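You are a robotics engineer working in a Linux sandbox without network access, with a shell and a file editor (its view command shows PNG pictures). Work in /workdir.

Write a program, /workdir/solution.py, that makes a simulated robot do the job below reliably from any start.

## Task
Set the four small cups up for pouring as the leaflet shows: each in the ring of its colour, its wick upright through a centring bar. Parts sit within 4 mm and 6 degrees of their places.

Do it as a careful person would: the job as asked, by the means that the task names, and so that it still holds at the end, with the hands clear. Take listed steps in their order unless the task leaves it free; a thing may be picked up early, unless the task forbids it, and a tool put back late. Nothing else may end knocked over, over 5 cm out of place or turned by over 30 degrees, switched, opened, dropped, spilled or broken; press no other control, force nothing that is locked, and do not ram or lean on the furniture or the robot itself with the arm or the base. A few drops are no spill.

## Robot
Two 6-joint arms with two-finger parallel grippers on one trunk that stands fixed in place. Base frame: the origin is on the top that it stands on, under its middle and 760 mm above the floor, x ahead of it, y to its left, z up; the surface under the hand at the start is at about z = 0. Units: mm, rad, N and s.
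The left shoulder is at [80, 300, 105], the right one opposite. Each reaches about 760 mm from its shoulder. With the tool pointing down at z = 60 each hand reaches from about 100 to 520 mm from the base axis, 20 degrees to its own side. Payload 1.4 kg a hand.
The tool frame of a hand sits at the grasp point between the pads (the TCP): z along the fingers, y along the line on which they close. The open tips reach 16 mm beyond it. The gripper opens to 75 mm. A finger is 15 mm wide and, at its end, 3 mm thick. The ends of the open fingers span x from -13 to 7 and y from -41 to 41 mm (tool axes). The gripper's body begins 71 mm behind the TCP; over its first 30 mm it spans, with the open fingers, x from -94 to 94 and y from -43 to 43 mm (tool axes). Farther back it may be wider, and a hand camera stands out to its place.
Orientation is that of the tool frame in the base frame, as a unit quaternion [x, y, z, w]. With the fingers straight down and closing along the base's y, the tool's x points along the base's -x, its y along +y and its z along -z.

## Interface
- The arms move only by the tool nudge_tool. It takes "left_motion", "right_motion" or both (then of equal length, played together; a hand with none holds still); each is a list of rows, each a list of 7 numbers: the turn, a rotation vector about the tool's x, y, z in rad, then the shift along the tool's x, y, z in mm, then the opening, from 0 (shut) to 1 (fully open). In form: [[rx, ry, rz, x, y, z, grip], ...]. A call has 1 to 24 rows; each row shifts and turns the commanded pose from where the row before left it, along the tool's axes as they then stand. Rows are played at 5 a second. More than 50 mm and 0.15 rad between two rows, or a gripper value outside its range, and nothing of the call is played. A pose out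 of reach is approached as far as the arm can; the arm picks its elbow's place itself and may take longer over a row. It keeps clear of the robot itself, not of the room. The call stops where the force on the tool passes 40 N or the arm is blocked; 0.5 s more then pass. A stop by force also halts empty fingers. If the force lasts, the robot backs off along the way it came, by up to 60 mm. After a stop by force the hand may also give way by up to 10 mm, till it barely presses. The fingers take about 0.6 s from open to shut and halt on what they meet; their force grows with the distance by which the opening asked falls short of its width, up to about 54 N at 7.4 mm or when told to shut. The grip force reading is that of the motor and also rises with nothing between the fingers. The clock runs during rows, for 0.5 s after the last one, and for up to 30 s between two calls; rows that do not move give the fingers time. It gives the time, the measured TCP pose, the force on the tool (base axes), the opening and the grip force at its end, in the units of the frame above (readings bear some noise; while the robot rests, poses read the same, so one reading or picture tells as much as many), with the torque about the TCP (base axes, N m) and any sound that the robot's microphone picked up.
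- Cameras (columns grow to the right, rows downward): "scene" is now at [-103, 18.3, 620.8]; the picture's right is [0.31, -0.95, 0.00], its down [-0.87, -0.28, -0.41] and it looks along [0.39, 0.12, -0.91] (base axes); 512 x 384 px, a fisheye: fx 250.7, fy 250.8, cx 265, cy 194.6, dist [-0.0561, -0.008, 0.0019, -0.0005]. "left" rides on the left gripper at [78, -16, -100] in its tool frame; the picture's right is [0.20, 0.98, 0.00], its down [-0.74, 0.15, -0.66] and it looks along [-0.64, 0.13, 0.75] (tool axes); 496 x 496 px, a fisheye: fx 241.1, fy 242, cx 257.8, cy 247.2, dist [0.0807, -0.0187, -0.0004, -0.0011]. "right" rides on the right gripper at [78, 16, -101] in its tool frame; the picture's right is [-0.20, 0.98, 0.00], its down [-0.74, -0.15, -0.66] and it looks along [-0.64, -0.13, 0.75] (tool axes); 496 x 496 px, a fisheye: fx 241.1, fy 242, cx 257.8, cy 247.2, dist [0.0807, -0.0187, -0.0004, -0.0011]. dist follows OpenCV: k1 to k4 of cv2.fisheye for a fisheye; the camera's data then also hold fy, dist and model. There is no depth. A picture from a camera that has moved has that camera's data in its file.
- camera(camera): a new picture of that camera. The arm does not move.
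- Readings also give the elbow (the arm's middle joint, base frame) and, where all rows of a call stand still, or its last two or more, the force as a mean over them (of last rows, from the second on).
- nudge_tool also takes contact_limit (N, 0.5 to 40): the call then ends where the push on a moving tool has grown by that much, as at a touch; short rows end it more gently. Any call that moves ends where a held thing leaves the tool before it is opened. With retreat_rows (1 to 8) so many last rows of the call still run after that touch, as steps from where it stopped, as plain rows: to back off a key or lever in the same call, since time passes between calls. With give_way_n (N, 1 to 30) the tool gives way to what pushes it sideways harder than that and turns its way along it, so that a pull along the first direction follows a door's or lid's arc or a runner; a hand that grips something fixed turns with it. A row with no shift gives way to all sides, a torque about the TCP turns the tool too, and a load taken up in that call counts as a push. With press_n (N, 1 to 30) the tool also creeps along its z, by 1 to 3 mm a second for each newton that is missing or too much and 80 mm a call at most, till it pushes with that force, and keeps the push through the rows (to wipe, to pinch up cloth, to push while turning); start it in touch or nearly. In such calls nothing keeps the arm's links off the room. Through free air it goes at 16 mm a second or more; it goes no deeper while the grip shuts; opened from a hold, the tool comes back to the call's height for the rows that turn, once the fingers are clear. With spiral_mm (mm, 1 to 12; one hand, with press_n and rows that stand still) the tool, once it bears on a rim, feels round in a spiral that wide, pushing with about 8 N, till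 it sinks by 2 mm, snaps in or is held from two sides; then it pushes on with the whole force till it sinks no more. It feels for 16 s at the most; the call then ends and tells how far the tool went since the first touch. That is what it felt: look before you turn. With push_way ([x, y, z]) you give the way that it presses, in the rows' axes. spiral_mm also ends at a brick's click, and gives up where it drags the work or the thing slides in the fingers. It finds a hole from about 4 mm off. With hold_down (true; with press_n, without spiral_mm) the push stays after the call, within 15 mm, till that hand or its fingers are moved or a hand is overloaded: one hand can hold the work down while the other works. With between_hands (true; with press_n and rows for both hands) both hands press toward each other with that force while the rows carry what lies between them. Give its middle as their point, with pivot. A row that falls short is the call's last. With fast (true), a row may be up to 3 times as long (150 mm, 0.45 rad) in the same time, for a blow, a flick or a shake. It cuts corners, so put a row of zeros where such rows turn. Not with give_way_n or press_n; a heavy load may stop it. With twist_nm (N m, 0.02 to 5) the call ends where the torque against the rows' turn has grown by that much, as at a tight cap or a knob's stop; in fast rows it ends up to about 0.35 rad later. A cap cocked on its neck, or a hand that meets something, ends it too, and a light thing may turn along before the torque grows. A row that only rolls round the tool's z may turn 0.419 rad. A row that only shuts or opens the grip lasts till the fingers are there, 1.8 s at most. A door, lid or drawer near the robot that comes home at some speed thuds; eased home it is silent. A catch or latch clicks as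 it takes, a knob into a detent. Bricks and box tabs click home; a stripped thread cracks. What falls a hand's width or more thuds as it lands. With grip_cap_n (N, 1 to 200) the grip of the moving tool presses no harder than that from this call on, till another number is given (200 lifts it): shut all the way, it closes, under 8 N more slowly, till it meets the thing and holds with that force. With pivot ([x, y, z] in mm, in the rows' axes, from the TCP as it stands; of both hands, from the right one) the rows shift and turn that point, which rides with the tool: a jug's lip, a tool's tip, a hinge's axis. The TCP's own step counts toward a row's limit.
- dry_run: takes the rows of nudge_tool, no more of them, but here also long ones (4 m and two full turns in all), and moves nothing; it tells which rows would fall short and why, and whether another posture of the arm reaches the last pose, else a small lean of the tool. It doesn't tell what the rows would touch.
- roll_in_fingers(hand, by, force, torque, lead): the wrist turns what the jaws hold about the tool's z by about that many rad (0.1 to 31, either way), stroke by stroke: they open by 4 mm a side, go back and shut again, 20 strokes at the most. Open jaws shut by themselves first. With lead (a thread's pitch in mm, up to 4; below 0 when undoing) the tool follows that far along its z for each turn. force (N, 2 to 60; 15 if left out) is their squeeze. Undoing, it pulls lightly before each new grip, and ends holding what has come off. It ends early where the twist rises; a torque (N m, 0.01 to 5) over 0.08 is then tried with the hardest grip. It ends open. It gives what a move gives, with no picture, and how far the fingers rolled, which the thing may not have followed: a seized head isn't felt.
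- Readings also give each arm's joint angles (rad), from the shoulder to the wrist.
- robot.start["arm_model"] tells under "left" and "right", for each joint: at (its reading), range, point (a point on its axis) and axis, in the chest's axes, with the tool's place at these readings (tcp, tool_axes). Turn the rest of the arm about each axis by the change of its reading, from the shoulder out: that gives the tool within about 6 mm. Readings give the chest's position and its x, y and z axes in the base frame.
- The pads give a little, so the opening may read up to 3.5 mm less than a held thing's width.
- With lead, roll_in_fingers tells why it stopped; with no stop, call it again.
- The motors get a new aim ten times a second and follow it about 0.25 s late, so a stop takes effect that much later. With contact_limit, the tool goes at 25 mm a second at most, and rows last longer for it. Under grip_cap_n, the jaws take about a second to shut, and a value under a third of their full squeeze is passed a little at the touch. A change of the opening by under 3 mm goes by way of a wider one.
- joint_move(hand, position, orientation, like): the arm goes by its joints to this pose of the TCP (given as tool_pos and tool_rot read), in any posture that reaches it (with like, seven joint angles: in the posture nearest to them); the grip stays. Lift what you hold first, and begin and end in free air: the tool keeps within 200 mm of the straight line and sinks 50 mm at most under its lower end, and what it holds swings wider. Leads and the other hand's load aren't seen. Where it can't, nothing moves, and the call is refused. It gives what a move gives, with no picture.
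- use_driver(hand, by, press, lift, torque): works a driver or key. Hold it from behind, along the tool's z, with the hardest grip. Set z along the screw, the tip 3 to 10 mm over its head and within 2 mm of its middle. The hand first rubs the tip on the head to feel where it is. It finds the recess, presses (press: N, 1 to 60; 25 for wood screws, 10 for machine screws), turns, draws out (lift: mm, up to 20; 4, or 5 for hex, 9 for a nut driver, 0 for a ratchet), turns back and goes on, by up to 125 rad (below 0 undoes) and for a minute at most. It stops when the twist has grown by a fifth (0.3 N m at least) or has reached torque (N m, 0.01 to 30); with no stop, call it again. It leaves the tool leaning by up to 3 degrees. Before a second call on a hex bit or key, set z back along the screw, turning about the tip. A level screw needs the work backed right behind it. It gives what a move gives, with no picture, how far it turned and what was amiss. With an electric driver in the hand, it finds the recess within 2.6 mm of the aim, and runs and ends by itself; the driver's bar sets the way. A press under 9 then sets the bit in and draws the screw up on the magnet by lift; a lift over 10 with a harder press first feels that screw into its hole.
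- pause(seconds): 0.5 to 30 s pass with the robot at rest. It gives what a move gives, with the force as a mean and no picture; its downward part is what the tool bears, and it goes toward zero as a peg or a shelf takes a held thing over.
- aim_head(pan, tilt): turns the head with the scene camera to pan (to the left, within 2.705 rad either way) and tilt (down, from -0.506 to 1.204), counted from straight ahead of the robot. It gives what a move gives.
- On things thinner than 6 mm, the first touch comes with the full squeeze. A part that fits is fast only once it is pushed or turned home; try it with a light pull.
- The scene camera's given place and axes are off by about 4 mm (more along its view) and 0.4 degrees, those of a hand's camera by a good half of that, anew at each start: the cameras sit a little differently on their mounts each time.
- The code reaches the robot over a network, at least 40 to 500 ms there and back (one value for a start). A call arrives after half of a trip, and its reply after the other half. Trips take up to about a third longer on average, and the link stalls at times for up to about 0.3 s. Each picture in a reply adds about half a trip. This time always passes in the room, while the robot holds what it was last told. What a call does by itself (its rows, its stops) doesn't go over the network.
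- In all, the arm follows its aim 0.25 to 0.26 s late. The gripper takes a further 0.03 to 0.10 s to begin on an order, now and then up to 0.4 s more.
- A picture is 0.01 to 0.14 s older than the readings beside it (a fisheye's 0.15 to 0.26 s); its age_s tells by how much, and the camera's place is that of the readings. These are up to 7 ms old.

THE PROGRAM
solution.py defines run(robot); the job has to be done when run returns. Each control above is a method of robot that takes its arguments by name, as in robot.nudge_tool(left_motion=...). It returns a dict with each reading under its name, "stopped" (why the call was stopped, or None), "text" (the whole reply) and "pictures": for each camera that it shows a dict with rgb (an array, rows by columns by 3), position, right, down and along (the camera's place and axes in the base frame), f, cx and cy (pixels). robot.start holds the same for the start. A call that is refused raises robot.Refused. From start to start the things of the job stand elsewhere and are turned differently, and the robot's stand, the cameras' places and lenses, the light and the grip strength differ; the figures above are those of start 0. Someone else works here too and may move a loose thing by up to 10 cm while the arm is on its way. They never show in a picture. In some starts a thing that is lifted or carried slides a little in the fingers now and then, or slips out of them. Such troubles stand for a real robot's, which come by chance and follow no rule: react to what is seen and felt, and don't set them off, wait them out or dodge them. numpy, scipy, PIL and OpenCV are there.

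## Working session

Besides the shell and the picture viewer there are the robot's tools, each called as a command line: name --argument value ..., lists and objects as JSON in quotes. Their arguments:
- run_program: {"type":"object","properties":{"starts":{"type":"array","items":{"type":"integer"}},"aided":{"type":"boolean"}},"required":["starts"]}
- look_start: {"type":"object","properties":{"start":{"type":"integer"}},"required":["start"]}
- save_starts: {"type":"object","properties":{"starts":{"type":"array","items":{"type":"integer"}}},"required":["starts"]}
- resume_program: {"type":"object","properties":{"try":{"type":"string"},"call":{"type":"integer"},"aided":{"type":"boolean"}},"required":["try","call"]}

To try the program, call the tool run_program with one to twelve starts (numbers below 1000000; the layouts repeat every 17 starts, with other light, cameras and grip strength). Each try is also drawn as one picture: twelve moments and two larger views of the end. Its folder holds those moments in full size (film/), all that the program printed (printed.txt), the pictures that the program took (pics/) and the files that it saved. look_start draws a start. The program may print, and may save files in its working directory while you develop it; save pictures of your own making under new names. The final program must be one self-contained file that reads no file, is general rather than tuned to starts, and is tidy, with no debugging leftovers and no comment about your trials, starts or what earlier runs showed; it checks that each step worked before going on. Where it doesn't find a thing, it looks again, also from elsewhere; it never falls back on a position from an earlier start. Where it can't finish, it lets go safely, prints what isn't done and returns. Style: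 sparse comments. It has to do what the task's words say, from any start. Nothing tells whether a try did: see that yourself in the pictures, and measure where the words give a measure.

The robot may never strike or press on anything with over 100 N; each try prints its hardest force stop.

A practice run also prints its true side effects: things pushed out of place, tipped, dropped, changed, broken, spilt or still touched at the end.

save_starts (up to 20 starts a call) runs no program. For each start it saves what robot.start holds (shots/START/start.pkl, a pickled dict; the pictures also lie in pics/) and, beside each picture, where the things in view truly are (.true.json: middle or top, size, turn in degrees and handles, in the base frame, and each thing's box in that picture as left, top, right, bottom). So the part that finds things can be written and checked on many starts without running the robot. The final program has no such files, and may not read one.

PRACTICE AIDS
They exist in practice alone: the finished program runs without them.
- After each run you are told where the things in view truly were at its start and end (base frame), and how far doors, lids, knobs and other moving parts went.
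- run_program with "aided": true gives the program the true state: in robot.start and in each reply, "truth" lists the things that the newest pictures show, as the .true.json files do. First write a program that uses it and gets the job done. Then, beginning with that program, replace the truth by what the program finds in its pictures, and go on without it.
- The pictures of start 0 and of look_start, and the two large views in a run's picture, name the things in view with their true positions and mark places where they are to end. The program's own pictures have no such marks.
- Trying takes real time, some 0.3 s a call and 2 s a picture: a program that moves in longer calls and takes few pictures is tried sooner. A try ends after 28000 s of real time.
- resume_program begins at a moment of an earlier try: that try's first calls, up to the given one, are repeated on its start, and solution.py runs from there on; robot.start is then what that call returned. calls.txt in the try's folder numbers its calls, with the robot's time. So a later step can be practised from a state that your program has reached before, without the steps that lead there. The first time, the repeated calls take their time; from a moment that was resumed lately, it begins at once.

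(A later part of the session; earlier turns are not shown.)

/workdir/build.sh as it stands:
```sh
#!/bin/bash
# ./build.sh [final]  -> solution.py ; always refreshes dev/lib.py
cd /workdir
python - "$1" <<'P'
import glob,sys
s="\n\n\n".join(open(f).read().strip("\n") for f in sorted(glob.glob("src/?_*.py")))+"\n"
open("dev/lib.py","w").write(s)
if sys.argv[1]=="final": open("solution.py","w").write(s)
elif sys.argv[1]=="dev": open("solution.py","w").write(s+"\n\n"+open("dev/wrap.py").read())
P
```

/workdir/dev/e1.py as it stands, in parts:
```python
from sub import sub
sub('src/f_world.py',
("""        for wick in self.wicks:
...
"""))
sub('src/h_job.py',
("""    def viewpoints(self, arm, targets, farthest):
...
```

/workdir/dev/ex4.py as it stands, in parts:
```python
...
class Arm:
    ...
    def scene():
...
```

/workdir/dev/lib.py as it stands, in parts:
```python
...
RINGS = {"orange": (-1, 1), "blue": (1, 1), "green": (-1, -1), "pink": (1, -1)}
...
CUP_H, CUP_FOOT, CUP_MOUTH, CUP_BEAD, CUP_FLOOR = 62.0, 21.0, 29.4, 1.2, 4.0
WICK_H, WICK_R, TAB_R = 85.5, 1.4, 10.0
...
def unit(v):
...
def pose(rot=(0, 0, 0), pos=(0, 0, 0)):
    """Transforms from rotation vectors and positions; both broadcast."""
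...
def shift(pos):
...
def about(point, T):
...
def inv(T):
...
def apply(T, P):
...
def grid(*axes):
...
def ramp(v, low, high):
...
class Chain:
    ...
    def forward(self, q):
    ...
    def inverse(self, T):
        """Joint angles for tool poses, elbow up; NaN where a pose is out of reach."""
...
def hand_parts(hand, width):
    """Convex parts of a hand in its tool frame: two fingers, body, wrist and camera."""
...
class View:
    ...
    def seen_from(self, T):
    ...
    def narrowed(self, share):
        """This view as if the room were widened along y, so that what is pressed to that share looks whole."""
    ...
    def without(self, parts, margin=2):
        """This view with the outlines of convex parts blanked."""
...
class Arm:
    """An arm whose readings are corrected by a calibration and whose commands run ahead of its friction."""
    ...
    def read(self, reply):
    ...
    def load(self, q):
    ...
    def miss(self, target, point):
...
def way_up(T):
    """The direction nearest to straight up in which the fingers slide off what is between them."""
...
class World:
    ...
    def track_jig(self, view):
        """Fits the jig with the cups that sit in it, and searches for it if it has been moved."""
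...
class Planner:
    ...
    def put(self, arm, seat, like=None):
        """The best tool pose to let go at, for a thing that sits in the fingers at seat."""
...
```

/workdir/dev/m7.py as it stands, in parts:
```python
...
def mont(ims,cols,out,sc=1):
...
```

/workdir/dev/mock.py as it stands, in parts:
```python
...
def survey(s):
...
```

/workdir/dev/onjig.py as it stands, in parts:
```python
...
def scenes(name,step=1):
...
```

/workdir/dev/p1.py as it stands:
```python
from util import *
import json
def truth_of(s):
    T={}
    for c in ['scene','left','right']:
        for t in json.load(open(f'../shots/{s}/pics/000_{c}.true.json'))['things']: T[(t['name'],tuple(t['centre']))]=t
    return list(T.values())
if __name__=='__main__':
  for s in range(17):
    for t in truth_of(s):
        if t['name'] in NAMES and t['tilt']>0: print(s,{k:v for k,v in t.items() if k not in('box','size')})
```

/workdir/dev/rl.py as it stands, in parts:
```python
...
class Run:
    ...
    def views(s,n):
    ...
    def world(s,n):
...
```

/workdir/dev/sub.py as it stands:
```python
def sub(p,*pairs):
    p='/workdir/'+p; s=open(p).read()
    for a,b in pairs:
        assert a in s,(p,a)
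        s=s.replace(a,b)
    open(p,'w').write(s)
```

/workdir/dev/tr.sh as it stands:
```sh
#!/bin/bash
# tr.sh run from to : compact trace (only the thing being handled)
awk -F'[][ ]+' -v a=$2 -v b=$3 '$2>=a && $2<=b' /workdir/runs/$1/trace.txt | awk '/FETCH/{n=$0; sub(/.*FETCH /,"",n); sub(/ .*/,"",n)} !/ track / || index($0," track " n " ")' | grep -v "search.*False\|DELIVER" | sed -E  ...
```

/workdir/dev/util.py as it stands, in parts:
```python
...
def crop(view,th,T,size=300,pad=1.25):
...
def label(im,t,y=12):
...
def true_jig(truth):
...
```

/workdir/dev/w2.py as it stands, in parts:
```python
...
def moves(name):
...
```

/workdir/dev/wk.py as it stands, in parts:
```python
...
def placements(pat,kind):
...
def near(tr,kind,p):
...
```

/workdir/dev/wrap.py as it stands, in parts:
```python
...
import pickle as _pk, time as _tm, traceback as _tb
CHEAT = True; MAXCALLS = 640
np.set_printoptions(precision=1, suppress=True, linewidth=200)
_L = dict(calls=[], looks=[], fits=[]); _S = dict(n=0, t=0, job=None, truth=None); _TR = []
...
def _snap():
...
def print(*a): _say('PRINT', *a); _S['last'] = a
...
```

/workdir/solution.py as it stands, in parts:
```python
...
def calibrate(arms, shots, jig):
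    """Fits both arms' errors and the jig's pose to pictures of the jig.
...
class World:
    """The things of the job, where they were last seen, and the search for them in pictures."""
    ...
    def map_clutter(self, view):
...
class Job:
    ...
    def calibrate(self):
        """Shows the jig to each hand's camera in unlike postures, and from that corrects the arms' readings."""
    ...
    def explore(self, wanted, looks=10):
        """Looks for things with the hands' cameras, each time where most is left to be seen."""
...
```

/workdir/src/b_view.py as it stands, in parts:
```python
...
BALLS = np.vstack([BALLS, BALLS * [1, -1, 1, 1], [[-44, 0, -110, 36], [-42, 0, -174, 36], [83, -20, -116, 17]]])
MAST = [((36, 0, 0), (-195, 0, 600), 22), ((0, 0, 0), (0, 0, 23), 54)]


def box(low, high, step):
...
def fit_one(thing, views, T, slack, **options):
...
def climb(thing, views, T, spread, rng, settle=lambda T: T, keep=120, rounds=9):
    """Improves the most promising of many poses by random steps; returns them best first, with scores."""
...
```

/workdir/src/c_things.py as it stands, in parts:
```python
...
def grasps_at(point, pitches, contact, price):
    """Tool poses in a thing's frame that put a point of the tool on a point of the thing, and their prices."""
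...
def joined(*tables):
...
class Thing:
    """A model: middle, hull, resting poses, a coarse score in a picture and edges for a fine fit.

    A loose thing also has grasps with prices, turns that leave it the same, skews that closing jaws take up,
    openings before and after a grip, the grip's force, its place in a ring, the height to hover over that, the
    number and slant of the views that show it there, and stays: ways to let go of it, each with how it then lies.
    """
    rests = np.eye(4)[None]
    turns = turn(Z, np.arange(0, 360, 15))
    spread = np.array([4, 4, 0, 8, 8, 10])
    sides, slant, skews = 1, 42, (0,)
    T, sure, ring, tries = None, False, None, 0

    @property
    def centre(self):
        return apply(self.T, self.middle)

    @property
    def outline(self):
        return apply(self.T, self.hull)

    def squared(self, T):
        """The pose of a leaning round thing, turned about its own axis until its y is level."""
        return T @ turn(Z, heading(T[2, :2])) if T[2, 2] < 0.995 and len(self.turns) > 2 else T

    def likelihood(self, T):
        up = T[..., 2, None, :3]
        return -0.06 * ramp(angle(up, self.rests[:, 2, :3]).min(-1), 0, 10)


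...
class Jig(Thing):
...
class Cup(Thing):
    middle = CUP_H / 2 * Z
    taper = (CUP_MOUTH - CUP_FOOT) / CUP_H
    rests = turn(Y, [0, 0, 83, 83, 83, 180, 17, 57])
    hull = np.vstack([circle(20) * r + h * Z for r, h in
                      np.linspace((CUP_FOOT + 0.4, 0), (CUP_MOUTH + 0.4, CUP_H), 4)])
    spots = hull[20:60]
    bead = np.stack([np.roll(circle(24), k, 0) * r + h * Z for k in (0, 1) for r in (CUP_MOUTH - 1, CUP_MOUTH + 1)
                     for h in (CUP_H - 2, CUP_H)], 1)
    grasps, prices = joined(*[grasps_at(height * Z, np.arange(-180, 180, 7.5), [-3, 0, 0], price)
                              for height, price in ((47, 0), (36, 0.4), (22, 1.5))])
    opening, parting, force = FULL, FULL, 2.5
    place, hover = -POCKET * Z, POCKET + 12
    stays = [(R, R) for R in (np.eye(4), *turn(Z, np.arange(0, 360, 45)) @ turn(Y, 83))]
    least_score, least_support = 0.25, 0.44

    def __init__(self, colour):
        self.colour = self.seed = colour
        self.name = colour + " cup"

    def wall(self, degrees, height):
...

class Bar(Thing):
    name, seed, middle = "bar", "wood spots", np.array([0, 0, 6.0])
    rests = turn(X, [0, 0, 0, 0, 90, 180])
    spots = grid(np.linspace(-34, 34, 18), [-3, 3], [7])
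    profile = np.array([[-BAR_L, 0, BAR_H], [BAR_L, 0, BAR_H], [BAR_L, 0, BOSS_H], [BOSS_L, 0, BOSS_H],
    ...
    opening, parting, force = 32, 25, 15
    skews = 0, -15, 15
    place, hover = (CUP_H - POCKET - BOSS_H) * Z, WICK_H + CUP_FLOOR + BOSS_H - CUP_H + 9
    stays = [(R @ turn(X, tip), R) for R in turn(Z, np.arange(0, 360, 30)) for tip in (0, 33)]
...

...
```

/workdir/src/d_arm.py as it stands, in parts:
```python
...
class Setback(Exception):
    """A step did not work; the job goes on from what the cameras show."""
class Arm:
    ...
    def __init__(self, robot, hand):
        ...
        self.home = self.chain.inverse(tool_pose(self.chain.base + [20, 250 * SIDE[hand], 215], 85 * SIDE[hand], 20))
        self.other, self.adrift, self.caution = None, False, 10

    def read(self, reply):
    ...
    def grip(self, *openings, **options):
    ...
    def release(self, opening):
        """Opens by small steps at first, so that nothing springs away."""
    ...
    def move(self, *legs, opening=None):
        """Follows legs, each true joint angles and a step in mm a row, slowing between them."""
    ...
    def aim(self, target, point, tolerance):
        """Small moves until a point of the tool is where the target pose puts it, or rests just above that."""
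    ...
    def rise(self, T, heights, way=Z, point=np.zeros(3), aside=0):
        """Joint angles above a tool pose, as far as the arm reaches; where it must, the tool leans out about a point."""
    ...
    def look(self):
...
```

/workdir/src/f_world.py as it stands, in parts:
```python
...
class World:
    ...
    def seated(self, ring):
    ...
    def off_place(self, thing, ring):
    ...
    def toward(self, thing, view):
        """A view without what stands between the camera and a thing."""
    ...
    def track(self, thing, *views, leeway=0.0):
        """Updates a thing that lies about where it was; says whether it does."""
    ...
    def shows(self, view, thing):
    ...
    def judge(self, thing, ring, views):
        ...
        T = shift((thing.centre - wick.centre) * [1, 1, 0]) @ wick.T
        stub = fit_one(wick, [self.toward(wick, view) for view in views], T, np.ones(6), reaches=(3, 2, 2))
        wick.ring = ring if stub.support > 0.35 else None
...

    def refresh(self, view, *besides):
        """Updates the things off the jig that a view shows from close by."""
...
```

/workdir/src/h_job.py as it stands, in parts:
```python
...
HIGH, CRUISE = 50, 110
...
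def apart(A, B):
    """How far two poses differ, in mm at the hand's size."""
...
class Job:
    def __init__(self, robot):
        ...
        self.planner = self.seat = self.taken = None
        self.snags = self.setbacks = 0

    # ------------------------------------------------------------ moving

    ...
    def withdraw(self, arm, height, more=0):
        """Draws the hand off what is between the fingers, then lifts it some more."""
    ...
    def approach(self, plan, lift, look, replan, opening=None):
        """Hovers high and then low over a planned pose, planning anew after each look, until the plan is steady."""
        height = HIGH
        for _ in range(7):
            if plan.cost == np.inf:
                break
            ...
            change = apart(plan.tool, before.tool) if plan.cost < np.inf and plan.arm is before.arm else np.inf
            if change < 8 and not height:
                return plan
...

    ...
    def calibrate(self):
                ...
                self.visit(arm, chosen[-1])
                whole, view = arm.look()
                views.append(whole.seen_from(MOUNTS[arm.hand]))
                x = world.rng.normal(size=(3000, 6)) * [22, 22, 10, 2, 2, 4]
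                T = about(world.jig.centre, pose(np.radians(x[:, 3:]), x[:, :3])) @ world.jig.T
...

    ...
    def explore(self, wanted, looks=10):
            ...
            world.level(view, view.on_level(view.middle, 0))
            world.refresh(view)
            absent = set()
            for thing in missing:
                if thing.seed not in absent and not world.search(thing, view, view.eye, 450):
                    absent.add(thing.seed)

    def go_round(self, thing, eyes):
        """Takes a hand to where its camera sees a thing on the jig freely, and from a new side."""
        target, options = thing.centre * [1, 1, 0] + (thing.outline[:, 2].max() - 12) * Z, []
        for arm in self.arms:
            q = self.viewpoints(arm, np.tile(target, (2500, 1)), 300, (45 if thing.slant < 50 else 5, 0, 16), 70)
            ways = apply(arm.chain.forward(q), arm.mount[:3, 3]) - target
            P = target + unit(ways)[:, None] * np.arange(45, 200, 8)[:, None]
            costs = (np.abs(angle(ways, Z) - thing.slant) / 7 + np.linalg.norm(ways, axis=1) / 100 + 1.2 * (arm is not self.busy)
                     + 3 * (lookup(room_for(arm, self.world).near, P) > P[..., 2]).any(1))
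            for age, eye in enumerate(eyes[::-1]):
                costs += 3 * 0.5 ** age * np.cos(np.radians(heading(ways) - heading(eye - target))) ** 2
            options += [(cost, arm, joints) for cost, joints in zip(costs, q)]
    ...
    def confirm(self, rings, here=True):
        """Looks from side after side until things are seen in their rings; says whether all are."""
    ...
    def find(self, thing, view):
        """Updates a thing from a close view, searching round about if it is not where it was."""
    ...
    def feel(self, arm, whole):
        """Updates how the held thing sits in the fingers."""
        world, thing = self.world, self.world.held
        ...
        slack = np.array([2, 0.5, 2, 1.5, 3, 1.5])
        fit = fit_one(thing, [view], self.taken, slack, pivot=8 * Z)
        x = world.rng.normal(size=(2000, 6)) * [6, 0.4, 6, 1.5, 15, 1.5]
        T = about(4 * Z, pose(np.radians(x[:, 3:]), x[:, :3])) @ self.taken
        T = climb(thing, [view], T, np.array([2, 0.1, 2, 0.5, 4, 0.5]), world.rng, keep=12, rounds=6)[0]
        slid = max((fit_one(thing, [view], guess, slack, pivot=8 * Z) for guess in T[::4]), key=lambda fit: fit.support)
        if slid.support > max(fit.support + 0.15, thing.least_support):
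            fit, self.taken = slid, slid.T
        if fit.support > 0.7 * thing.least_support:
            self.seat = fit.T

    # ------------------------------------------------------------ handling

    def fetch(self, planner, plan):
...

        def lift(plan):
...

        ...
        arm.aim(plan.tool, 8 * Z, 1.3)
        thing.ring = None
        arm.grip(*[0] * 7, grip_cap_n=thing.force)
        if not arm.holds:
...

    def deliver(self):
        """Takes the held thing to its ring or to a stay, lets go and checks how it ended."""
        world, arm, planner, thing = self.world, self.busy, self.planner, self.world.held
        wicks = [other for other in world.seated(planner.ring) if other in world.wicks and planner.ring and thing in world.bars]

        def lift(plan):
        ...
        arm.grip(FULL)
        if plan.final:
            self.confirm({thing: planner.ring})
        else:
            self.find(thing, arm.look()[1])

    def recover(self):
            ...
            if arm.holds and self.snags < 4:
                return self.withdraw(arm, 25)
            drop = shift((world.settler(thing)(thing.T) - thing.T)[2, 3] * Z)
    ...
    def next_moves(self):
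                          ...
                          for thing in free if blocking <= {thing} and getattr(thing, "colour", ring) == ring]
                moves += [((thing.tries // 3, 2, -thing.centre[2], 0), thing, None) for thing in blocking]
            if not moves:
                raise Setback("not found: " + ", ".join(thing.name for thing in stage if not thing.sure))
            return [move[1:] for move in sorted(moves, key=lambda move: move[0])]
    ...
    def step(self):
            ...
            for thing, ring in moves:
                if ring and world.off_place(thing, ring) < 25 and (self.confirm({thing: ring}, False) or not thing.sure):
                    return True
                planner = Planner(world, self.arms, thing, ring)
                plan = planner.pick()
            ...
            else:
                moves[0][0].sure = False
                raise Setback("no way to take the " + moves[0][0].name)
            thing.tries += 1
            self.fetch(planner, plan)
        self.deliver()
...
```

```bash
cd /workdir/dev; python - <<'E'
from sub import sub
sub('src/c_things.py',
("""    number and slant of the views that show it there, and stays: ways to let go of it, each with how it then lies.
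""","""    number and slant of the views that show it there, stays: ways to let go of it, each with how it then lies,
    and shifts from which fits of it in the fingers begin.
"""),
("    sides, slant, skews = 1, 42, (0,)\n","    sides, slant, skews, shifts = 1, 42, (0,), np.zeros((1, 3))\n"),
("""    grasps, prices = joined(*[grasps_at(height * Z, np.arange(-180, 180, 7.5), [-3, 0, 0], price)
                              for height, price in ((47, 0), (36, 0.4), (22, 1.5))])
""","""    grasps, prices = joined(*[grasps_at(height * Z, np.arange(-180, 180, 7.5), [-3, 0, 0], price)
                              for height, price in ((47, 0), (36, 0.4), (22, 1.5))],
                            grasps_at(40 * Z, np.arange(-75, 76, 7.5), [1, 0, 9], 2.5))
"""),
("    skews = 0, -15, 15\n","    skews, shifts = (0, -15, 15), grid([-2, 0, 2], [0], [-3, 0])\n"),
("class Bar(Thing):",'''class Stub(Wick):
    """The end of a wick that stands out over its bar."""

    def edges(self, eye):
        stem, tip, _ = super().edges(eye)
        return [(np.linspace(WICK_H - 16, WICK_H - 3, 12)[:, None] * Z, *stem[1:]), tip]


class Bar(Thing):'''))
sub('src/f_world.py',
("""        stub = fit_one(wick, [self.toward""","""        stub = fit_one(Stub(), [self.toward"""))
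sub('src/h_job.py',
("""        self.snags = self.setbacks = 0
""","""        self.snags = self.setbacks = 0
        self.doubted = set()
"""),
("""        height = HIGH
        for _ in range(7):
""","""        height = HIGH
        for count in range(7):
"""),
("if change < 8 and not height:","if change < max(8, 3 * count + 3) and not height:"),
('''        """Updates how the held thing sits in the fingers."""''','''        """Updates how the held thing sits in the fingers; says whether the picture shows that plainly."""'''),
("""        fit = fit_one(thing, [view], self.taken, slack, pivot=8 * Z)
        x = world.rng.normal(size=(2000, 6)) * [6, 0.4, 6, 1.5, 15, 1.5]
        T = about(4 * Z, pose(np.radians(x[:, 3:]), x[:, :3])) @ self.taken
        T = climb(thing, [view], T, np.array([2, 0.1, 2, 0.5, 4, 0.5]), world.rng, keep=12, rounds=6)[0]
        slid = max((fit_one(thing, [view], guess, slack, pivot=8 * Z) for guess in T[::4]), key=lambda fit: fit.support)
""","""        x = world.rng.normal(size=(3000, 6)) * [6, 0.4, 6, 1.5, 22, 1.5]
        T = about(8 * Z, pose(np.radians(x[:, 3:]), x[:, :3])) @ self.taken
        T = climb(thing, [view], T, np.array([2, 0.1, 2, 0.5, 4, 0.5]), world.rng, keep=12, rounds=6)[0]
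        fit, slid = (max((fit_one(thing, [view], guess, slack, pivot=8 * Z) for guess in guesses), key=lambda fit: fit.support)
                     for guesses in (shift(thing.shifts) @ self.taken, T[::4]))
"""),
("""            self.seat = fit.T

""","""            self.seat = fit.T
        return fit.support > thing.least_support

"""),
("""        thing.ring = None
        arm.grip(""","""        self.doubted |= {ring for ring in RINGS if world.off_place(thing, ring) < 50}
        thing.ring = None
        arm.grip("""),
("""    def deliver(self):
""",'''    def lower(self, plan, top, bottom, aside=0):
        """Aims the held thing from a height over its planned pose and takes it down; returns the tool's aim there."""
        arm, foot, heights = plan.arm, self.seat[:3, 3], np.linspace(bottom, top, 9)
        path = arm.rise(plan.tool, heights, Z if plan.final else way_up(plan.tool), foot, aside * ramp(heights, 0, 16)[:, None])
        if not len(path):
            raise Setback(f"out of the {arm.hand} arm's reach")
        arm.aim(arm.chain.forward(path[-1]), foot, 1.0)
        arm.move((path[::-1], 7))
        return arm.chain.forward(path[0])

    def deliver(self):
'''),
("""        wicks = [other for other in world.seated(planner.ring) if other in world.wicks and planner.ring and thing in world.bars]
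""",""),
("""            whole, view = arm.look()
            self.feel(arm, whole)
""","""            whole, view = arm.look()
            plain = self.feel(arm, whole)
"""),
("""            world.refresh(view)

        self.feel(arm, arm.look()[0])
        plan = self.approach(planner.put(arm, self.seat), lift, look, lambda like: planner.put(arm, self.seat, like))
        foot = self.seat[:3, 3]
        aside = np.zeros(3)
        for wick in wicks * plan.final:
            aside = (apply(wick.T, WICK_H * Z) - plan.outcome[:3, 3]) * [1, 1, 0]
        heights = np.linspace(0, lift(plan), 9)
        path = arm.rise(plan.tool, heights, way_up(plan.tool) if not plan.final else Z, foot, aside * ramp(heights, -4, 14)[:, None])
        arm.aim(arm.chain.forward(path[-1]), foot, 1.0)
        arm.move((path[::-1], 7))
        arm.aim(arm.chain.forward(path[0]), foot, 1.2)
        arm.release(thing.parting)
""","""            world.refresh(view)
            return plain

        self.feel(arm, arm.look()[0])
        plan = self.approach(planner.put(arm, self.seat), lift, look, lambda like: planner.put(arm, self.seat, like))
        if plan.final and thing in world.bars:
            # A bar is threaded on the wick, looked at again just over the rim, and not shifted once it lies on that.
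            wick = min(world.wicks, key=lambda wick: world.off_place(wick, planner.ring))
            self.lower(plan, thing.hover, 8, (apply(wick.T, WICK_H * Z) - plan.outcome[:3, 3]) * [1, 1, 0])
            plain, before, plan = look(plan), plan, planner.put(arm, self.seat, plan)
            if not (plain and plan.final and apart(plan.tool, before.tool) < 12):
                raise Setback("the bar has not slid onto the wick")
            self.lower(plan, 7, -1)
        else:
            arm.aim(self.lower(plan, lift(plan), 0), self.seat[:3, 3], 1.2)
        arm.release(thing.parting)
"""),
("""        if plan.final:
            self.confirm({thing: planner.ring})
        else:
            self.find(thing, arm.look()[1])
""","""        for each in self.arms:
            each.caution = CAUTION
        if not plan.final:
            self.find(thing, arm.look()[1])
        elif not self.confirm({thing: planner.ring}):
            self.doubted.add(planner.ring)
"""),
("                return self.withdraw(arm, 25)","                return self.withdraw(arm, 30)"),
("""                moves += [((thing.tries // 3, 2, -thing.centre[2], 0), thing, None) for thing in blocking]
""","""                moves += [((thing.tries // 3, 2, -thing.centre[2], 0), thing, None)
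                          for thing in blocking & set(world.bars) or blocking]
"""),
("""                if ring and world.off_place(thing, ring) < 25 and (self.confirm({thing: ring}, False) or not thing.sure):
                    return True
""","""                if ring and world.off_place(thing, ring) < 25:
                    if self.confirm({thing: ring}, False) or not thing.sure:
                        return True
                    ring = None if thing in world.bars else ring
                elif ring in self.doubted and world.seated(ring):
                    self.doubted.remove(ring)
                    self.confirm({other: ring for other in world.seated(ring)[::-1]}, False)
                    return True
"""),
("""                moves[0][0].sure = False
""","""                moves[0][0].sure = False
                for arm in self.arms:
                    arm.caution = max(arm.caution - 4, 2)
"""))
sub('src/d_arm.py',("False, 10\n","False, CAUTION\n"))
sub('src/b_view.py',("MAST = [((36, 0, 0), (-195, 0, 600), 22), ((0, 0, 0), (0, 0, 23), 54)]\n","MAST = [((36, 0, 0), (-195, 0, 600), 22), ((0, 0, 0), (0, 0, 23), 54)]\nCAUTION = 10\n"))
E
../build.sh; python x37.py | head -4
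cat > x38.py <<'E'
"""stub support: true stubs vs bars without wick"""
from onjig import *
def job(name):
    pos,neg=[],[]
    for r,n,W,v,refs in scenes(name,1):
        for th,ring,T in refs:
            if type(th) is not Bar or not W.shows(v,th): continue
            wk=[x for x in refs if type(x[0]) is Wick and x[1]==ring]
            if not wk or not W.track(th,v,leeway=.07): continue
            wick=wk[0][0]; T=shift((th.centre-wick.centre)*[1,1,0])@wick.T; vv=W.toward(wick,v)
            f=fit_one(Stub(),[vv],T,np.ones(6),reaches=(3,2,2)); pos.append((f.support,f.seen,n))
            for d in (-14,14):
                f=fit_one(Stub(),[vv],shift(d*th.T[:3,0]*[1,1,0]+6*th.T[:3,1]*np.sign(d))@T,np.ones(6),reaches=(3,2,2)); neg.append((f.support,f.seen,n))
    return pos,neg
res=Pool(2).map(job,['017_start%d'%k for k in (0,2,4,6,9,10)],1)
for k in (0,1):
    s=np.array(sum([x[k] for x in res],[])); print(len(s),np.percentile(s[:,0],[0,2,5,10,25,50,75,90,98,100]),(s[:,1]<.5).mean())
E
time python x38.py
```

```text
[[ -50.95   -8.74    5.13   35.16    3.73   40.23]
 [  -0.      3.15    9.9    39.64  -14.13    0.05]
 [-236.36  -62.81    6.19  -89.04 -169.05  -96.56]]
green cup [153.23 296.51  37.51] 16.385194313064094 [-0.28 -0.03  0.96] [array([ 320.31, -133.65,   14.53]), array([299.4 , 380.82,   8.39])]
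218 [0.   0.2  0.35 0.39 0.54 0.72 0.84 0.88 0.92 0.93] 0.07339449541284404
436 [0.   0.   0.   0.   0.05 0.19 0.3  0.43 0.58 0.79] 0.0871559633027523
real	3m53.212s
user	6m37.277s
sys	0m7.474s
```

```bash
cd /workdir/dev; python x37.py 2>&1 | sed -n 5,6p; ./tr.sh 017_start4 97 135 170 | grep -v "jig True\|level\|search bar\|search wick" | cut -c1-165 | head -30; sed -i "s/^    wk=min(W.wicks.*$//; s/; wk=min(W.wicks.*$//" x32.py; grep -n "wk=" x32.py | cut -c1-80
```

```text
12.04166444620482
feasible 1 2.6114823611850104
[97 264] judge blue cup True blue 1 in jig [-0.4 0.1 0.4] sup 0.76 seen 1.00
[97 264] => ring blue in jig [46.6 47.1 -17.6]
[97 264] FETCH green cup -> green left c0.5 [464.3 92.4 57. ] lean 8 j6 87 j7 8 m0.26 at [462.7 91.8 42. ] tilt 16 yaw -0 | err [3.7 13.8 6. ] tt 17
[101 277] track green cup True sup 0.79 seen 1.00 at [455.3 91.6 34.9] tilt 17 yaw -0 | err [-3.7 13.6 -1.1] tt 17
[103 280] track green cup True sup 0.77 seen 1.00 at [455.6 92.3 31.4] tilt 17 yaw -0 | err [-3.4 14.3 -4.6] tt 17
[103 280] approached left c0.6 [457.4 93. 46.4] lean 7 j6 87 j7 10 m0.31
[106 286] aimed [1. 0.8 0.9]
[109 292] aimed [0.9 -0.1 0.2]
[110 296] grip 0 w 47.9 f 3.3
[112 299] feel sup 0.68 0.35 0.40 0.68 w 47.9 seat [20. 0.1 48.2] z [-40.1 -0.7 -91.6] at [459.3 92.9 83.1] tilt 16 yaw -17 | err [-1.7 13.9 -3.9] tt 15
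[114 304] feel sup 0.15 0.29 0.25 0.46 w 47.9 seat [13.1 2.6 50.7] z [-34.1 -3.7 -93.9] at [195.5 -171. 122.4] tilt 5 yaw -71 | err [8.5 -2. -4.6] tt 7
[116 307] feel sup 0.44 0.20 0.25 0.26 w 47.9 seat [13.8 2.5 50.4] z [-34.8 -3.1 -93.7] at [195.2 -164.2 68.2] tilt 1 yaw -70 | err [6.2 -1.2 -6.8] tt 2
[116 307] approached left c0.3 [193.1 -160.3 62.2] lean 20 j6 89 j7 4 m0.35 final=True
[118 311] aimed [-0.9 -0.1 0.6]
[122 319] aimed [3.8 -6.2 0.8]
[123 321] grip 52 w 75.1 f 0.0
[125 325] grip 75 w 75.1 f 0.0
[126 325] track green cup True sup 0.40 seen 1.00 at [214.2 -187.2 33.7] tilt 34 yaw -95 | err [17.2 -9.2 -14.3] tt 36
[126 325] judge green cup False None 1 in jig [24.4 14.2 -8. ] sup 0.40 seen 1.00
[128 331] track green cup False sup 0.25 seen 1.00 at [197.6 -164.7 43.3] tilt 0 yaw -85 | err [0.6 13.3 -4.7] tt 36
[128 331] judge green cup False None 2 in jig [0. 0. -0.] sup 0.25 seen 1.00
[130 338] track green cup False sup 0.28 seen 1.00 at [198.5 -164.9 42. ] tilt 0 yaw -85 | err [1.5 13.1 -6. ] tt 36
[130 338] judge green cup False None 3 in jig [0. 0. 0.] sup 0.28 seen 1.00
[130 338] => ring None in jig [-47. -47. -18.]
[130 338] EXPLORE ['green cup']
[132 343] search green cup True at [202.8 -170.8 50.5] tilt 29 yaw -163 | err [5.8 7.2 2.5] tt 36
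[134 348] track green cup True sup 0.44 seen 1.00 at [211.2 -183.5 35.1] tilt 34 yaw -96 | err [14.2 -5.5 -12.9] tt 36
[134 348] judge green cup False None 1 in jig [19.7 11.8 -6. ] sup 0.44 seen 1.00
```

```bash
cd /workdir/dev; cat > x39.py <<'E'
from wk import *
r=Run(sys.argv[1]); ims=[]
for n in map(int,sys.argv[2:]):
    l=r.looks[n]; nxt=r.looks[min(m for m in r.looks if m>n)]; W=r.world(n); v=r.views(n)[0].seen_from(l['mount']); th=W.held
    if th in W.cups: v=v.narrowed(np.clip((l['width']+3)/(2*CUP_MOUTH),.7,1))
    ims.append(label(crop(v,th,nxt['seat'],340,1.5),str(n)))
mont(ims,3,'/workdir/dev/m.png',1)
E
rm -f m.png; python x39.py 017_start4 112 114 116; python - <<'E'
from wk import *
r=Run('017_start4')
for n in range(116,125):
    name,k,rep=r.calls[n-1]; t=near(rep.get('truth'),'cup',np.array([190,-165,60])); print(n,name[:3],rep.get('left_tool_pos'),rep.get('left_ft_force'),t['centre'],t['tilt'])
print(apply(true_jig(r.looks[116]['truth']),Jig.rings['green']))
E
```

```text
116 cam None None [189.0, -163.0, 75.0] 2
117 nud [181.6, -175.6, 103.3] [2.8, -7.9, 2.5] [188.0, -163.0, 78.0] 3
118 nud [178.4, -177.1, 101.5] [-1.9, 8.5, -2.5] [189.0, -163.0, 78.0] 2
119 nud [185.0, -185.2, 77.0] [-0.1, 0.0, 2.4] [190.0, -166.0, 56.0] 9
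120 nud [181.2, -185.9, 77.0] [1.9, -4.9, 4.2] [190.0, -166.0, 56.0] 9
121 nud [185.3, -182.5, 74.4] [1.6, -4.2, 3.6] [191.0, -166.0, 56.0] 10
122 nud [181.7, -181.6, 72.0] [0.6, -4.6, 4.5] [191.0, -165.0, 56.0] 9
123 nud [177.5, -169.2, 66.4] [0.6, -1.3, 2.3] [197.0, -178.0, 48.0] 36
124 nud [180.2, -163.3, 135.9] [-3.5, 7.4, -4.0] [197.0, -178.0, 48.0] 36
[191.6 -167.5  28.0]
```

View /workdir/dev/m.png

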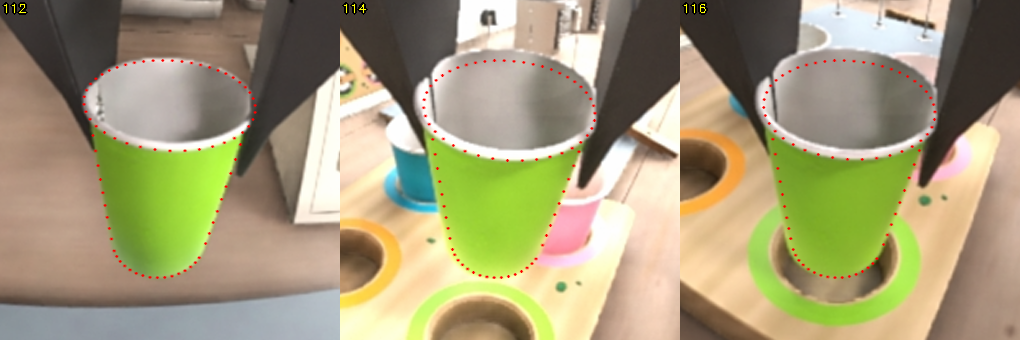

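```bash
cd /workdir/dev; cat > x40.py <<'E'
from wk import *
from multiprocessing import Pool
SH=(0,.5,1)
def job(name):
  out=[]
  for p in placements(name,'cup'):
    r=p['r']; n=p['ap']; l=r.looks[n]; W=r.world(n); th=W.held; whole,v=r.views(n)
    first=r.looks[min(m for m in r.looks if m>p['pk'])]
    v=v.without([apply(l['tool']@l['seat'],th.hull)],3)
    if not W.track_jig(v): continue
    TJ=true_jig(l['truth']); tc=near(l['truth'],'cup',apply(l['tool']@l['seat'],th.middle))
    true=apply(inv(l['tool'])@W.jig.T@inv(TJ),np.array(tc['centre'],float))
    fw=unit((l['tool']@l['seat']-l['tool']@l['mount'])[:3,3]*[1,1,0]); B=np.array([fw,np.cross(Z,fw),Z])@l['tool'][:3,:3]
    v=whole.seen_from(l['mount']).without(hand_parts(l['hand'],l['width'])[:4],1); s0=np.clip((l['width']+3)/(2*CUP_MOUTH),.7,1); row=[]
    for k in SH:
        f=fit_one(th,[v.narrowed(s0+k*(1-s0))],first['taken'],np.array([2,.5,2,1.5,3,1.5]),pivot=8*Z,reaches=(10,6,4,3,2,2))
        row.append(np.r_[f.support*10,B@(apply(f.T,th.middle)-true)])
    out.append((name[9:],n,np.array(row)))
  return out
R=sum(Pool(2).map(job,[os.path.basename(d) for d in glob.glob('/workdir/runs/017*')],1),[])
A=np.array([x[2] for x in R]); print(len(A)); print(np.median(A,0),A.std(0),sep='\n')
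b=A[np.arange(len(A)),A[:,:,0].argmax(1)]; print('best',np.median(b,0),b.std(0),np.bincount(A[:,:,0].argmax(1)))
for x in R:
    if x[2][:,0].argmax() or np.abs(x[2][0,1:]).max()>3: print(x[0],x[1],*x[2])
E
python x40.py
```

```text
48
[[  7.2  -0.5  -0.1  -0.8]
 [  5.8   0.1   0.1  -1.2]
 [  4.6   0.1  -0.0  -1.2]]
[[  1.1   1.0   1.0   1.5]
 [  0.9   0.8   1.2   1.5]
 [  0.8   0.9   1.2   1.4]]
best [  7.2  -0.5  -0.1  -0.8] [  1.1   1.0   1.0   1.6] [46  1  1]
15 115 [  6.1   0.7  -3.6  -6.4] [  7.3   1.3  -3.7  -6.8] [  5.3   0.5  -3.9  -6.5]
7 91 [  3.2  -0.1  -3.9  -1.1] [  3.2   0.0  -4.4  -1.1] [  3.2  -0.6  -3.3  -0.9]
4 116 [  2.7  -1.8  -0.8  -6.6] [  2.7   0.1  -1.6  -7.7] [  1.4  -2.6  -0.5  -6.4]
```

```bash
cd /workdir/dev; cat > x41.py <<'E'
from wk import *
for kind in ('cup','wick'):
  R=[]
  for p in placements('017*',kind):
    r=p['r']; l=r.looks[p['ap']]
    arm=Arm(type('R',(),dict(start=r.start)),l['hand']); arm.errors=l['errors']; cmd=arm.chain.forward(l['command']); P=[]
    for n in range(p['ap']+1,p['rel']):
        name,k,rep=r.calls[n-1]
        for row in k[l['hand']+'_motion']: cmd=cmd@pose(row[:3],row[3:6])
        arm.command=arm.chain.inverse(cmd); arm.read(rep); P.append(apply(arm.tool,l['seat'][:3,3]))
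    P=np.array(P); i=np.argmax(P[:,2]<P[0,2]-12); m=P[i]-P[-1]+p['aims'][-1]
    t=near(r.calls[p['rel']][2].get('truth'),kind,P[-1])
    R.append((np.linalg.norm(m),p['s'],p['ap'],m,np.linalg.norm(p['aims'][-1]).round(1),t and t['tilt']))
  R.sort(key=lambda x:-x[0]); print(kind,len(R),np.percentile([x[0] for x in R],[50,90]))
  for x in R[:5]: print('  ',*x[1:])
E
python x41.py
```

```text
cup 48 [  1.8   3.4]
   6 59 [ -1.1   0.1  24.5] 0.8 0
   4 116 [  4.7 -10.5   5.6] 7.3 36
   9 173 [  0.2   2.8   4.0] 1.1 0
   6 133 [ -1.1  -2.0   3.7] 0.8 0
   15 59 [ -0.8   1.5  -3.4] 1.0 0
wick 54 [  2.1   5.4]
   10 183 [ -0.1   3.4  24.5] 1.5 0
   2 254 [  0.0   0.5  23.1] 1.4 0
   14 209 [  2.3   1.2  17.5] 4.9 0
   3 210 [ -0.9  -0.5  14.7] 1.0 0
   10 152 [ -2.3   1.1  12.5] 1.9 0
```

```bash
cd /workdir/dev; python - <<'E'
from sub import sub
sub('src/h_job.py',("""        arm.move((path[::-1], 7))
        return arm.chain.forward(path[0])
""","""        arm.move((path[::-1], 7))
        target = arm.chain.forward(path[0])
        if np.linalg.norm(arm.miss(target, foot) * [1, 1, 0.6]) > 7:
            raise Setback(f"the {self.world.held.name} has met something on its way down")
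        return target
"""))
E
../build.sh; python - <<'E'
import json,glob,collections,numpy as np
c=collections.Counter()
for s in range(17):
    t=json.load(open(glob.glob(f'/workdir/shots/{s}/pics/*scene.true.json')[0]))
    t=t if isinstance(t,list) else t.get('things',t)
    c.update(x['name'] for x in t)
    if s<17:
        B=[x for x in t if 'board' in x['name']]
        def rel(x): 
            b=min(B,key=lambda b:np.linalg.norm(np.array(b['centre'][:2])-x['centre'][:2])); return int(np.linalg.norm(np.array(b['centre'][:2])-x['centre'][:2]))
        print(s,'W',[(rel(x),int(x['tilt'])) for x in t if 'waxed' in x['name']],'B',[(rel(x),int(x['tilt'])) for x in t if 'centring bar' in x['name']])
print(c)
E
```

```text
0 W [(550, 0), (543, 0), (543, 0), (550, 0)] B [(479, 0), (416, 0), (292, 0), (492, 0)]
1 W [(107, 0), (65, 0), (65, 0), (107, 0)] B [(213, 0), (50, 0), (186, 0), (119, 0)]
2 W [(580, 0), (575, 0), (576, 0), (584, 0)] B [(532, 0), (465, 0), (633, 0), (535, 0)]
3 W [(562, 0), (556, 0), (555, 0), (563, 0)] B [(516, 15), (624, 15), (646, 0), (501, 0)]Traceback (most recent call last):
  File "<stdin>", line 11, in <module>
  File "<stdin>", line 10, in rel
ValueError: min() iterable argument is empty
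```

```bash
cd /workdir; sed -i 's/^CHEAT = True; MAXCALLS = 640/CHEAT = False; MAXCALLS = 900/' dev/wrap.py; cat > dev/exp19.py <<'E'
def _work(self):
    view = self.survey()
    self.calibrate()
    self.explore(self.world.loose)
    _L['found'] = _snap(); _L['found_n'] = _S['n']
    self.world.map_clutter(view.seen_from(self.head_error @ view.T))
    for t in self.world.wicks + self.world.bars: t.T, t.sure = None, False
    World.search = lambda *a: False
    self.explore(self.world.wicks + self.world.bars, 8)
Job.work = _work
Job.clear_hands = lambda s: None
E
./build.sh dev; cat dev/exp19.py >> solution.py; cd dev; timeout 500 python mock.py 13 2>&1 | tail -4 | cut -c1-200
```

```text
 pink c->pi tilt 80 c 6.0 l [505. 439.  27.] r466 lean18 j6 85 j7 -15 m0.62 => stay tilt83 c5.8 l [249. 460.  36.] r248 lean15 j6 104 j7 95 m0.37
 pink c->pi tilt 83 c 2.3 l [248. 461.  39.] r247 lean46 j6 51 j7 53 m0.41 => FINAL c0.8 l [160.  90.  55.] r233 lean37 j6 73 j7 -24 m0.12
 orange->or tilt  0 c 0.1 l [298. 330.  56.] r240 lean7 j6 90 j7 2 m0.55 => FINAL c0.0 l [284. 133.  57.] r279 lean7 j6 90 j7 -4 m0.56
 green ->gr tilt 19 c 6.3 l [162. 295.  52.] r102 lean30 j6 76 j7 7 m-0.00 => no free way for the left arm
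```

```bash
cd /workdir/dev; cat mock.py | cut -c1-220
```

```text
from util import *
from p1 import truth_of
import os
lib.LEAD*=1e-4; lib.GIVE*=0
class Robot:
    class Refused(Exception): pass
    def __init__(s,n):
        s.start=pickle.load(open(f'../shots/{n}/start.pkl','rb')); s.state=dict(s.start); s.K={h:Chain(s.start,h) for h in HANDS}
        s.T={h:s.K[h].forward(np.array(s.start[h+'_joint angles'])[JOINTS]) for h in HANDS}; s.t=0; s.calls=0; s.pics=0; s.w=5
    def nudge_tool(s,left_motion=None,right_motion=None,**k):
        h='left' if left_motion else 'right'; rows=left_motion or right_motion; s.calls+=1; s.t+=len(rows)*.2+.8
        assert len(rows)<=24
        for r in rows:
            assert np.linalg.norm(r[:3])<=.15 and np.linalg.norm(r[3:6])<=50 and 0<=r[6]<=1
            s.T[h]=s.T[h]@pose(r[:3],r[3:6]); q=s.K[h].inverse(s.T[h])
            if s.K[h].margin(q)<-.01: print('   LIMIT',h,q)
        s.state[h+'_joint angles']=np.insert(q,2,0); s.state[h+'_width']=max(r[6]*75,s.w); s.state['stopped']=None; s.state['text']=''
        return dict(s.state)
    def aim_head(s,**k): pass
    def camera(s,camera): s.pics+=1; return s.start
def truth_all(n):
    L=truth_of(n); f=f'../runs/007_start{n}/log.pkl'; scene=None
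    if os.path.exists(f):
        D=pickle.load(open(f,'rb')); seen={(t['name'],tuple(t['centre'])) for t in L}
        for e in D['log']:
            for t in e.get('truth') or []:
                if not any(t['name']==u['name'] and np.linalg.norm(np.subtract(t['centre'],u['centre']))<8 for u in L): L.append(t)
        e=[e for e in D['log'] if e['tag']=='scene'][1]
        scene=View(e['p'],camT(e['p'])).without([P for h in HANDS for P in Arm(type('R',(),dict(start=D['start'])),h).outline(e['qs'][h])])
    return L,scene
def survey(s):
    W=s.world; L,scene=truth_all(N)
    for arm in s.arms: arm.move((arm.rise(arm.tool,np.linspace(10,90,9)),20),(arm.home,42))
    W.jig.T=true_jig(L)
    B=[t for t in L if 'board' in t['name']]
    wk=[t for t in L if 'waxed' in t['name']]
    y=wk[0]['centre'][1]
    B=[shift([*t['centre'][:2],9])@turn(Z,t['yaw']+90) for t in B]
    for c in (y+58,y+565):
        if not any(abs(T[1,3]-c)<100 for T in B): B.append(shift([310,c,9]))
    for T in B: b=Board(); b.T=T; W.boards.append(b)
    if scene is not None:
        World.map0(W,scene)
        for cup in W.cups: W.search0(cup,scene.without([W.jig.outline]),AHEAD,700)
    cups=[t for t in L if NAMES.get(t['name']) is Cup]; rest=[]
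    for t in cups:
        m=[c for c in W.cups if c.sure and np.linalg.norm(c.centre-t['centre'])<25]
        if m: m[0].T=shift(t['centre']-m[0].centre)@m[0].T
        else: rest.append(t)
    for c,t in zip([c for c in W.cups if not c.sure],rest): c.T=shift(t['centre'])@turn(Y,t['tilt'])@shift(-c.middle); c.sure=True
    for k,w in enumerate(W.wicks): w.T=shift([*wk[k]['centre'][:2],9] if k<len(wk) else [220+60*k,y,9]); w.sure=True
    for b,t in zip(W.bars,[t for t in L if 'bar' in t['name'] and 'board' not in t['name']]):
        c=[shift(t['centre'])@turn(Z,t['yaw'])@turn(a,t['tilt'])@shift(-5.5*Z) for a in ((X,) if t['tilt']>80 else (Y,-Y))]
        c=[(abs((W.settler(b)(T)-T)[2,3]),T) for T in c]; b.T=min(c,key=lambda x:x[0])[1]; b.sure=True
    for t in W.loose:
        if t.T is None: print('missing',t.name); t.T=shift([300,y+100,9]); t.sure=True
    if scene is not None: World.map0(W,scene)
    return V()
def calibrate_(s):
    for a in s.arms:
        q=s.viewpoints(a,np.tile(s.world.jig.centre,(2500,1)),400); print(' viewpoints',a.hand,len(q),np.ptp(q,axis=0))
        for k in range(3): s.travel(a,a.chain.forward(q[k]))
World.search0=World.search; World.map0=World.map_clutter; World.map_clutter=lambda *a:0
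Job.survey=survey; Job.calibrate=calibrate_; Job.feel=lambda *a:True
World.track=World.level=World.track_jig=World.refresh=lambda *a:True
def judge(s,t,ring,views):
    if len(views)>=t.sides:
        t.ring=ring
        if t.sides>1: print('      views',[(round(angle(v.eye-t.centre-31*Z,Z)),round(heading(v.eye-t.centre)),round(np.linalg.norm(v.eye-t.centre))) for v in views])
    return bool(t.ring)
World.judge=judge
class V:
    T=np.eye(4)
    def __init__(s,eye=None): s.eye=eye
    def without(s,*a): return s
    def seen_from(s,*a): return s
Arm.look=lambda s:(s.robot.camera(s.hand),V((s.tool@s.mount)[:3,3]))[1:]*2
r0=Job.recover
def recover(s): raise SystemExit
Job.recover=recover
f0,d0,a0=Job.fetch,Job.deliver,Job.approach
def desc(a,T):
    q,m=a.solve(T); r=T[:3,3]-a.chain.base
    return f'{a.hand[0]} {T[:3,3].round()} r{np.hypot(*r[:2]):.0f} lean{angle(T[:3,2],-Z):.0f} j6 {np.degrees(q[4]):.0f} j7 {np.degrees(q[5]):.0f} m{m:.2f}'
def fetch(s,planner,plan):
    t=planner.thing; s.robot.w={Cup:47,Wick:2,Bar:15}[type(t)]
    print(f' {t.name[:6]:6}->{str(planner.ring)[:2]} tilt{angle(t.T[:3,2],Z):3.0f} c{plan.cost:4.1f}',desc(plan.arm,plan.tool),end=' => '); f0(s,planner,plan)
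def approach(s,*a):
    p=a0(s,*a)
    if s.world.held: print('FINAL' if p.final else f'stay tilt{angle(p.outcome[:3,2],Z):.0f}',f'c{p.cost:.1f}',desc(p.arm,p.tool))
    return p
Job.fetch=fetch; Job.approach=approach
if __name__=='__main__':
    for N in map(int,sys.argv[1:]):
        print('==',N); r=Robot(N); t=time.time(); run(r); print(f'sim {r.t:.0f}s calls {r.calls} pics {r.pics} cpu {time.time()-t:.0f}')
```

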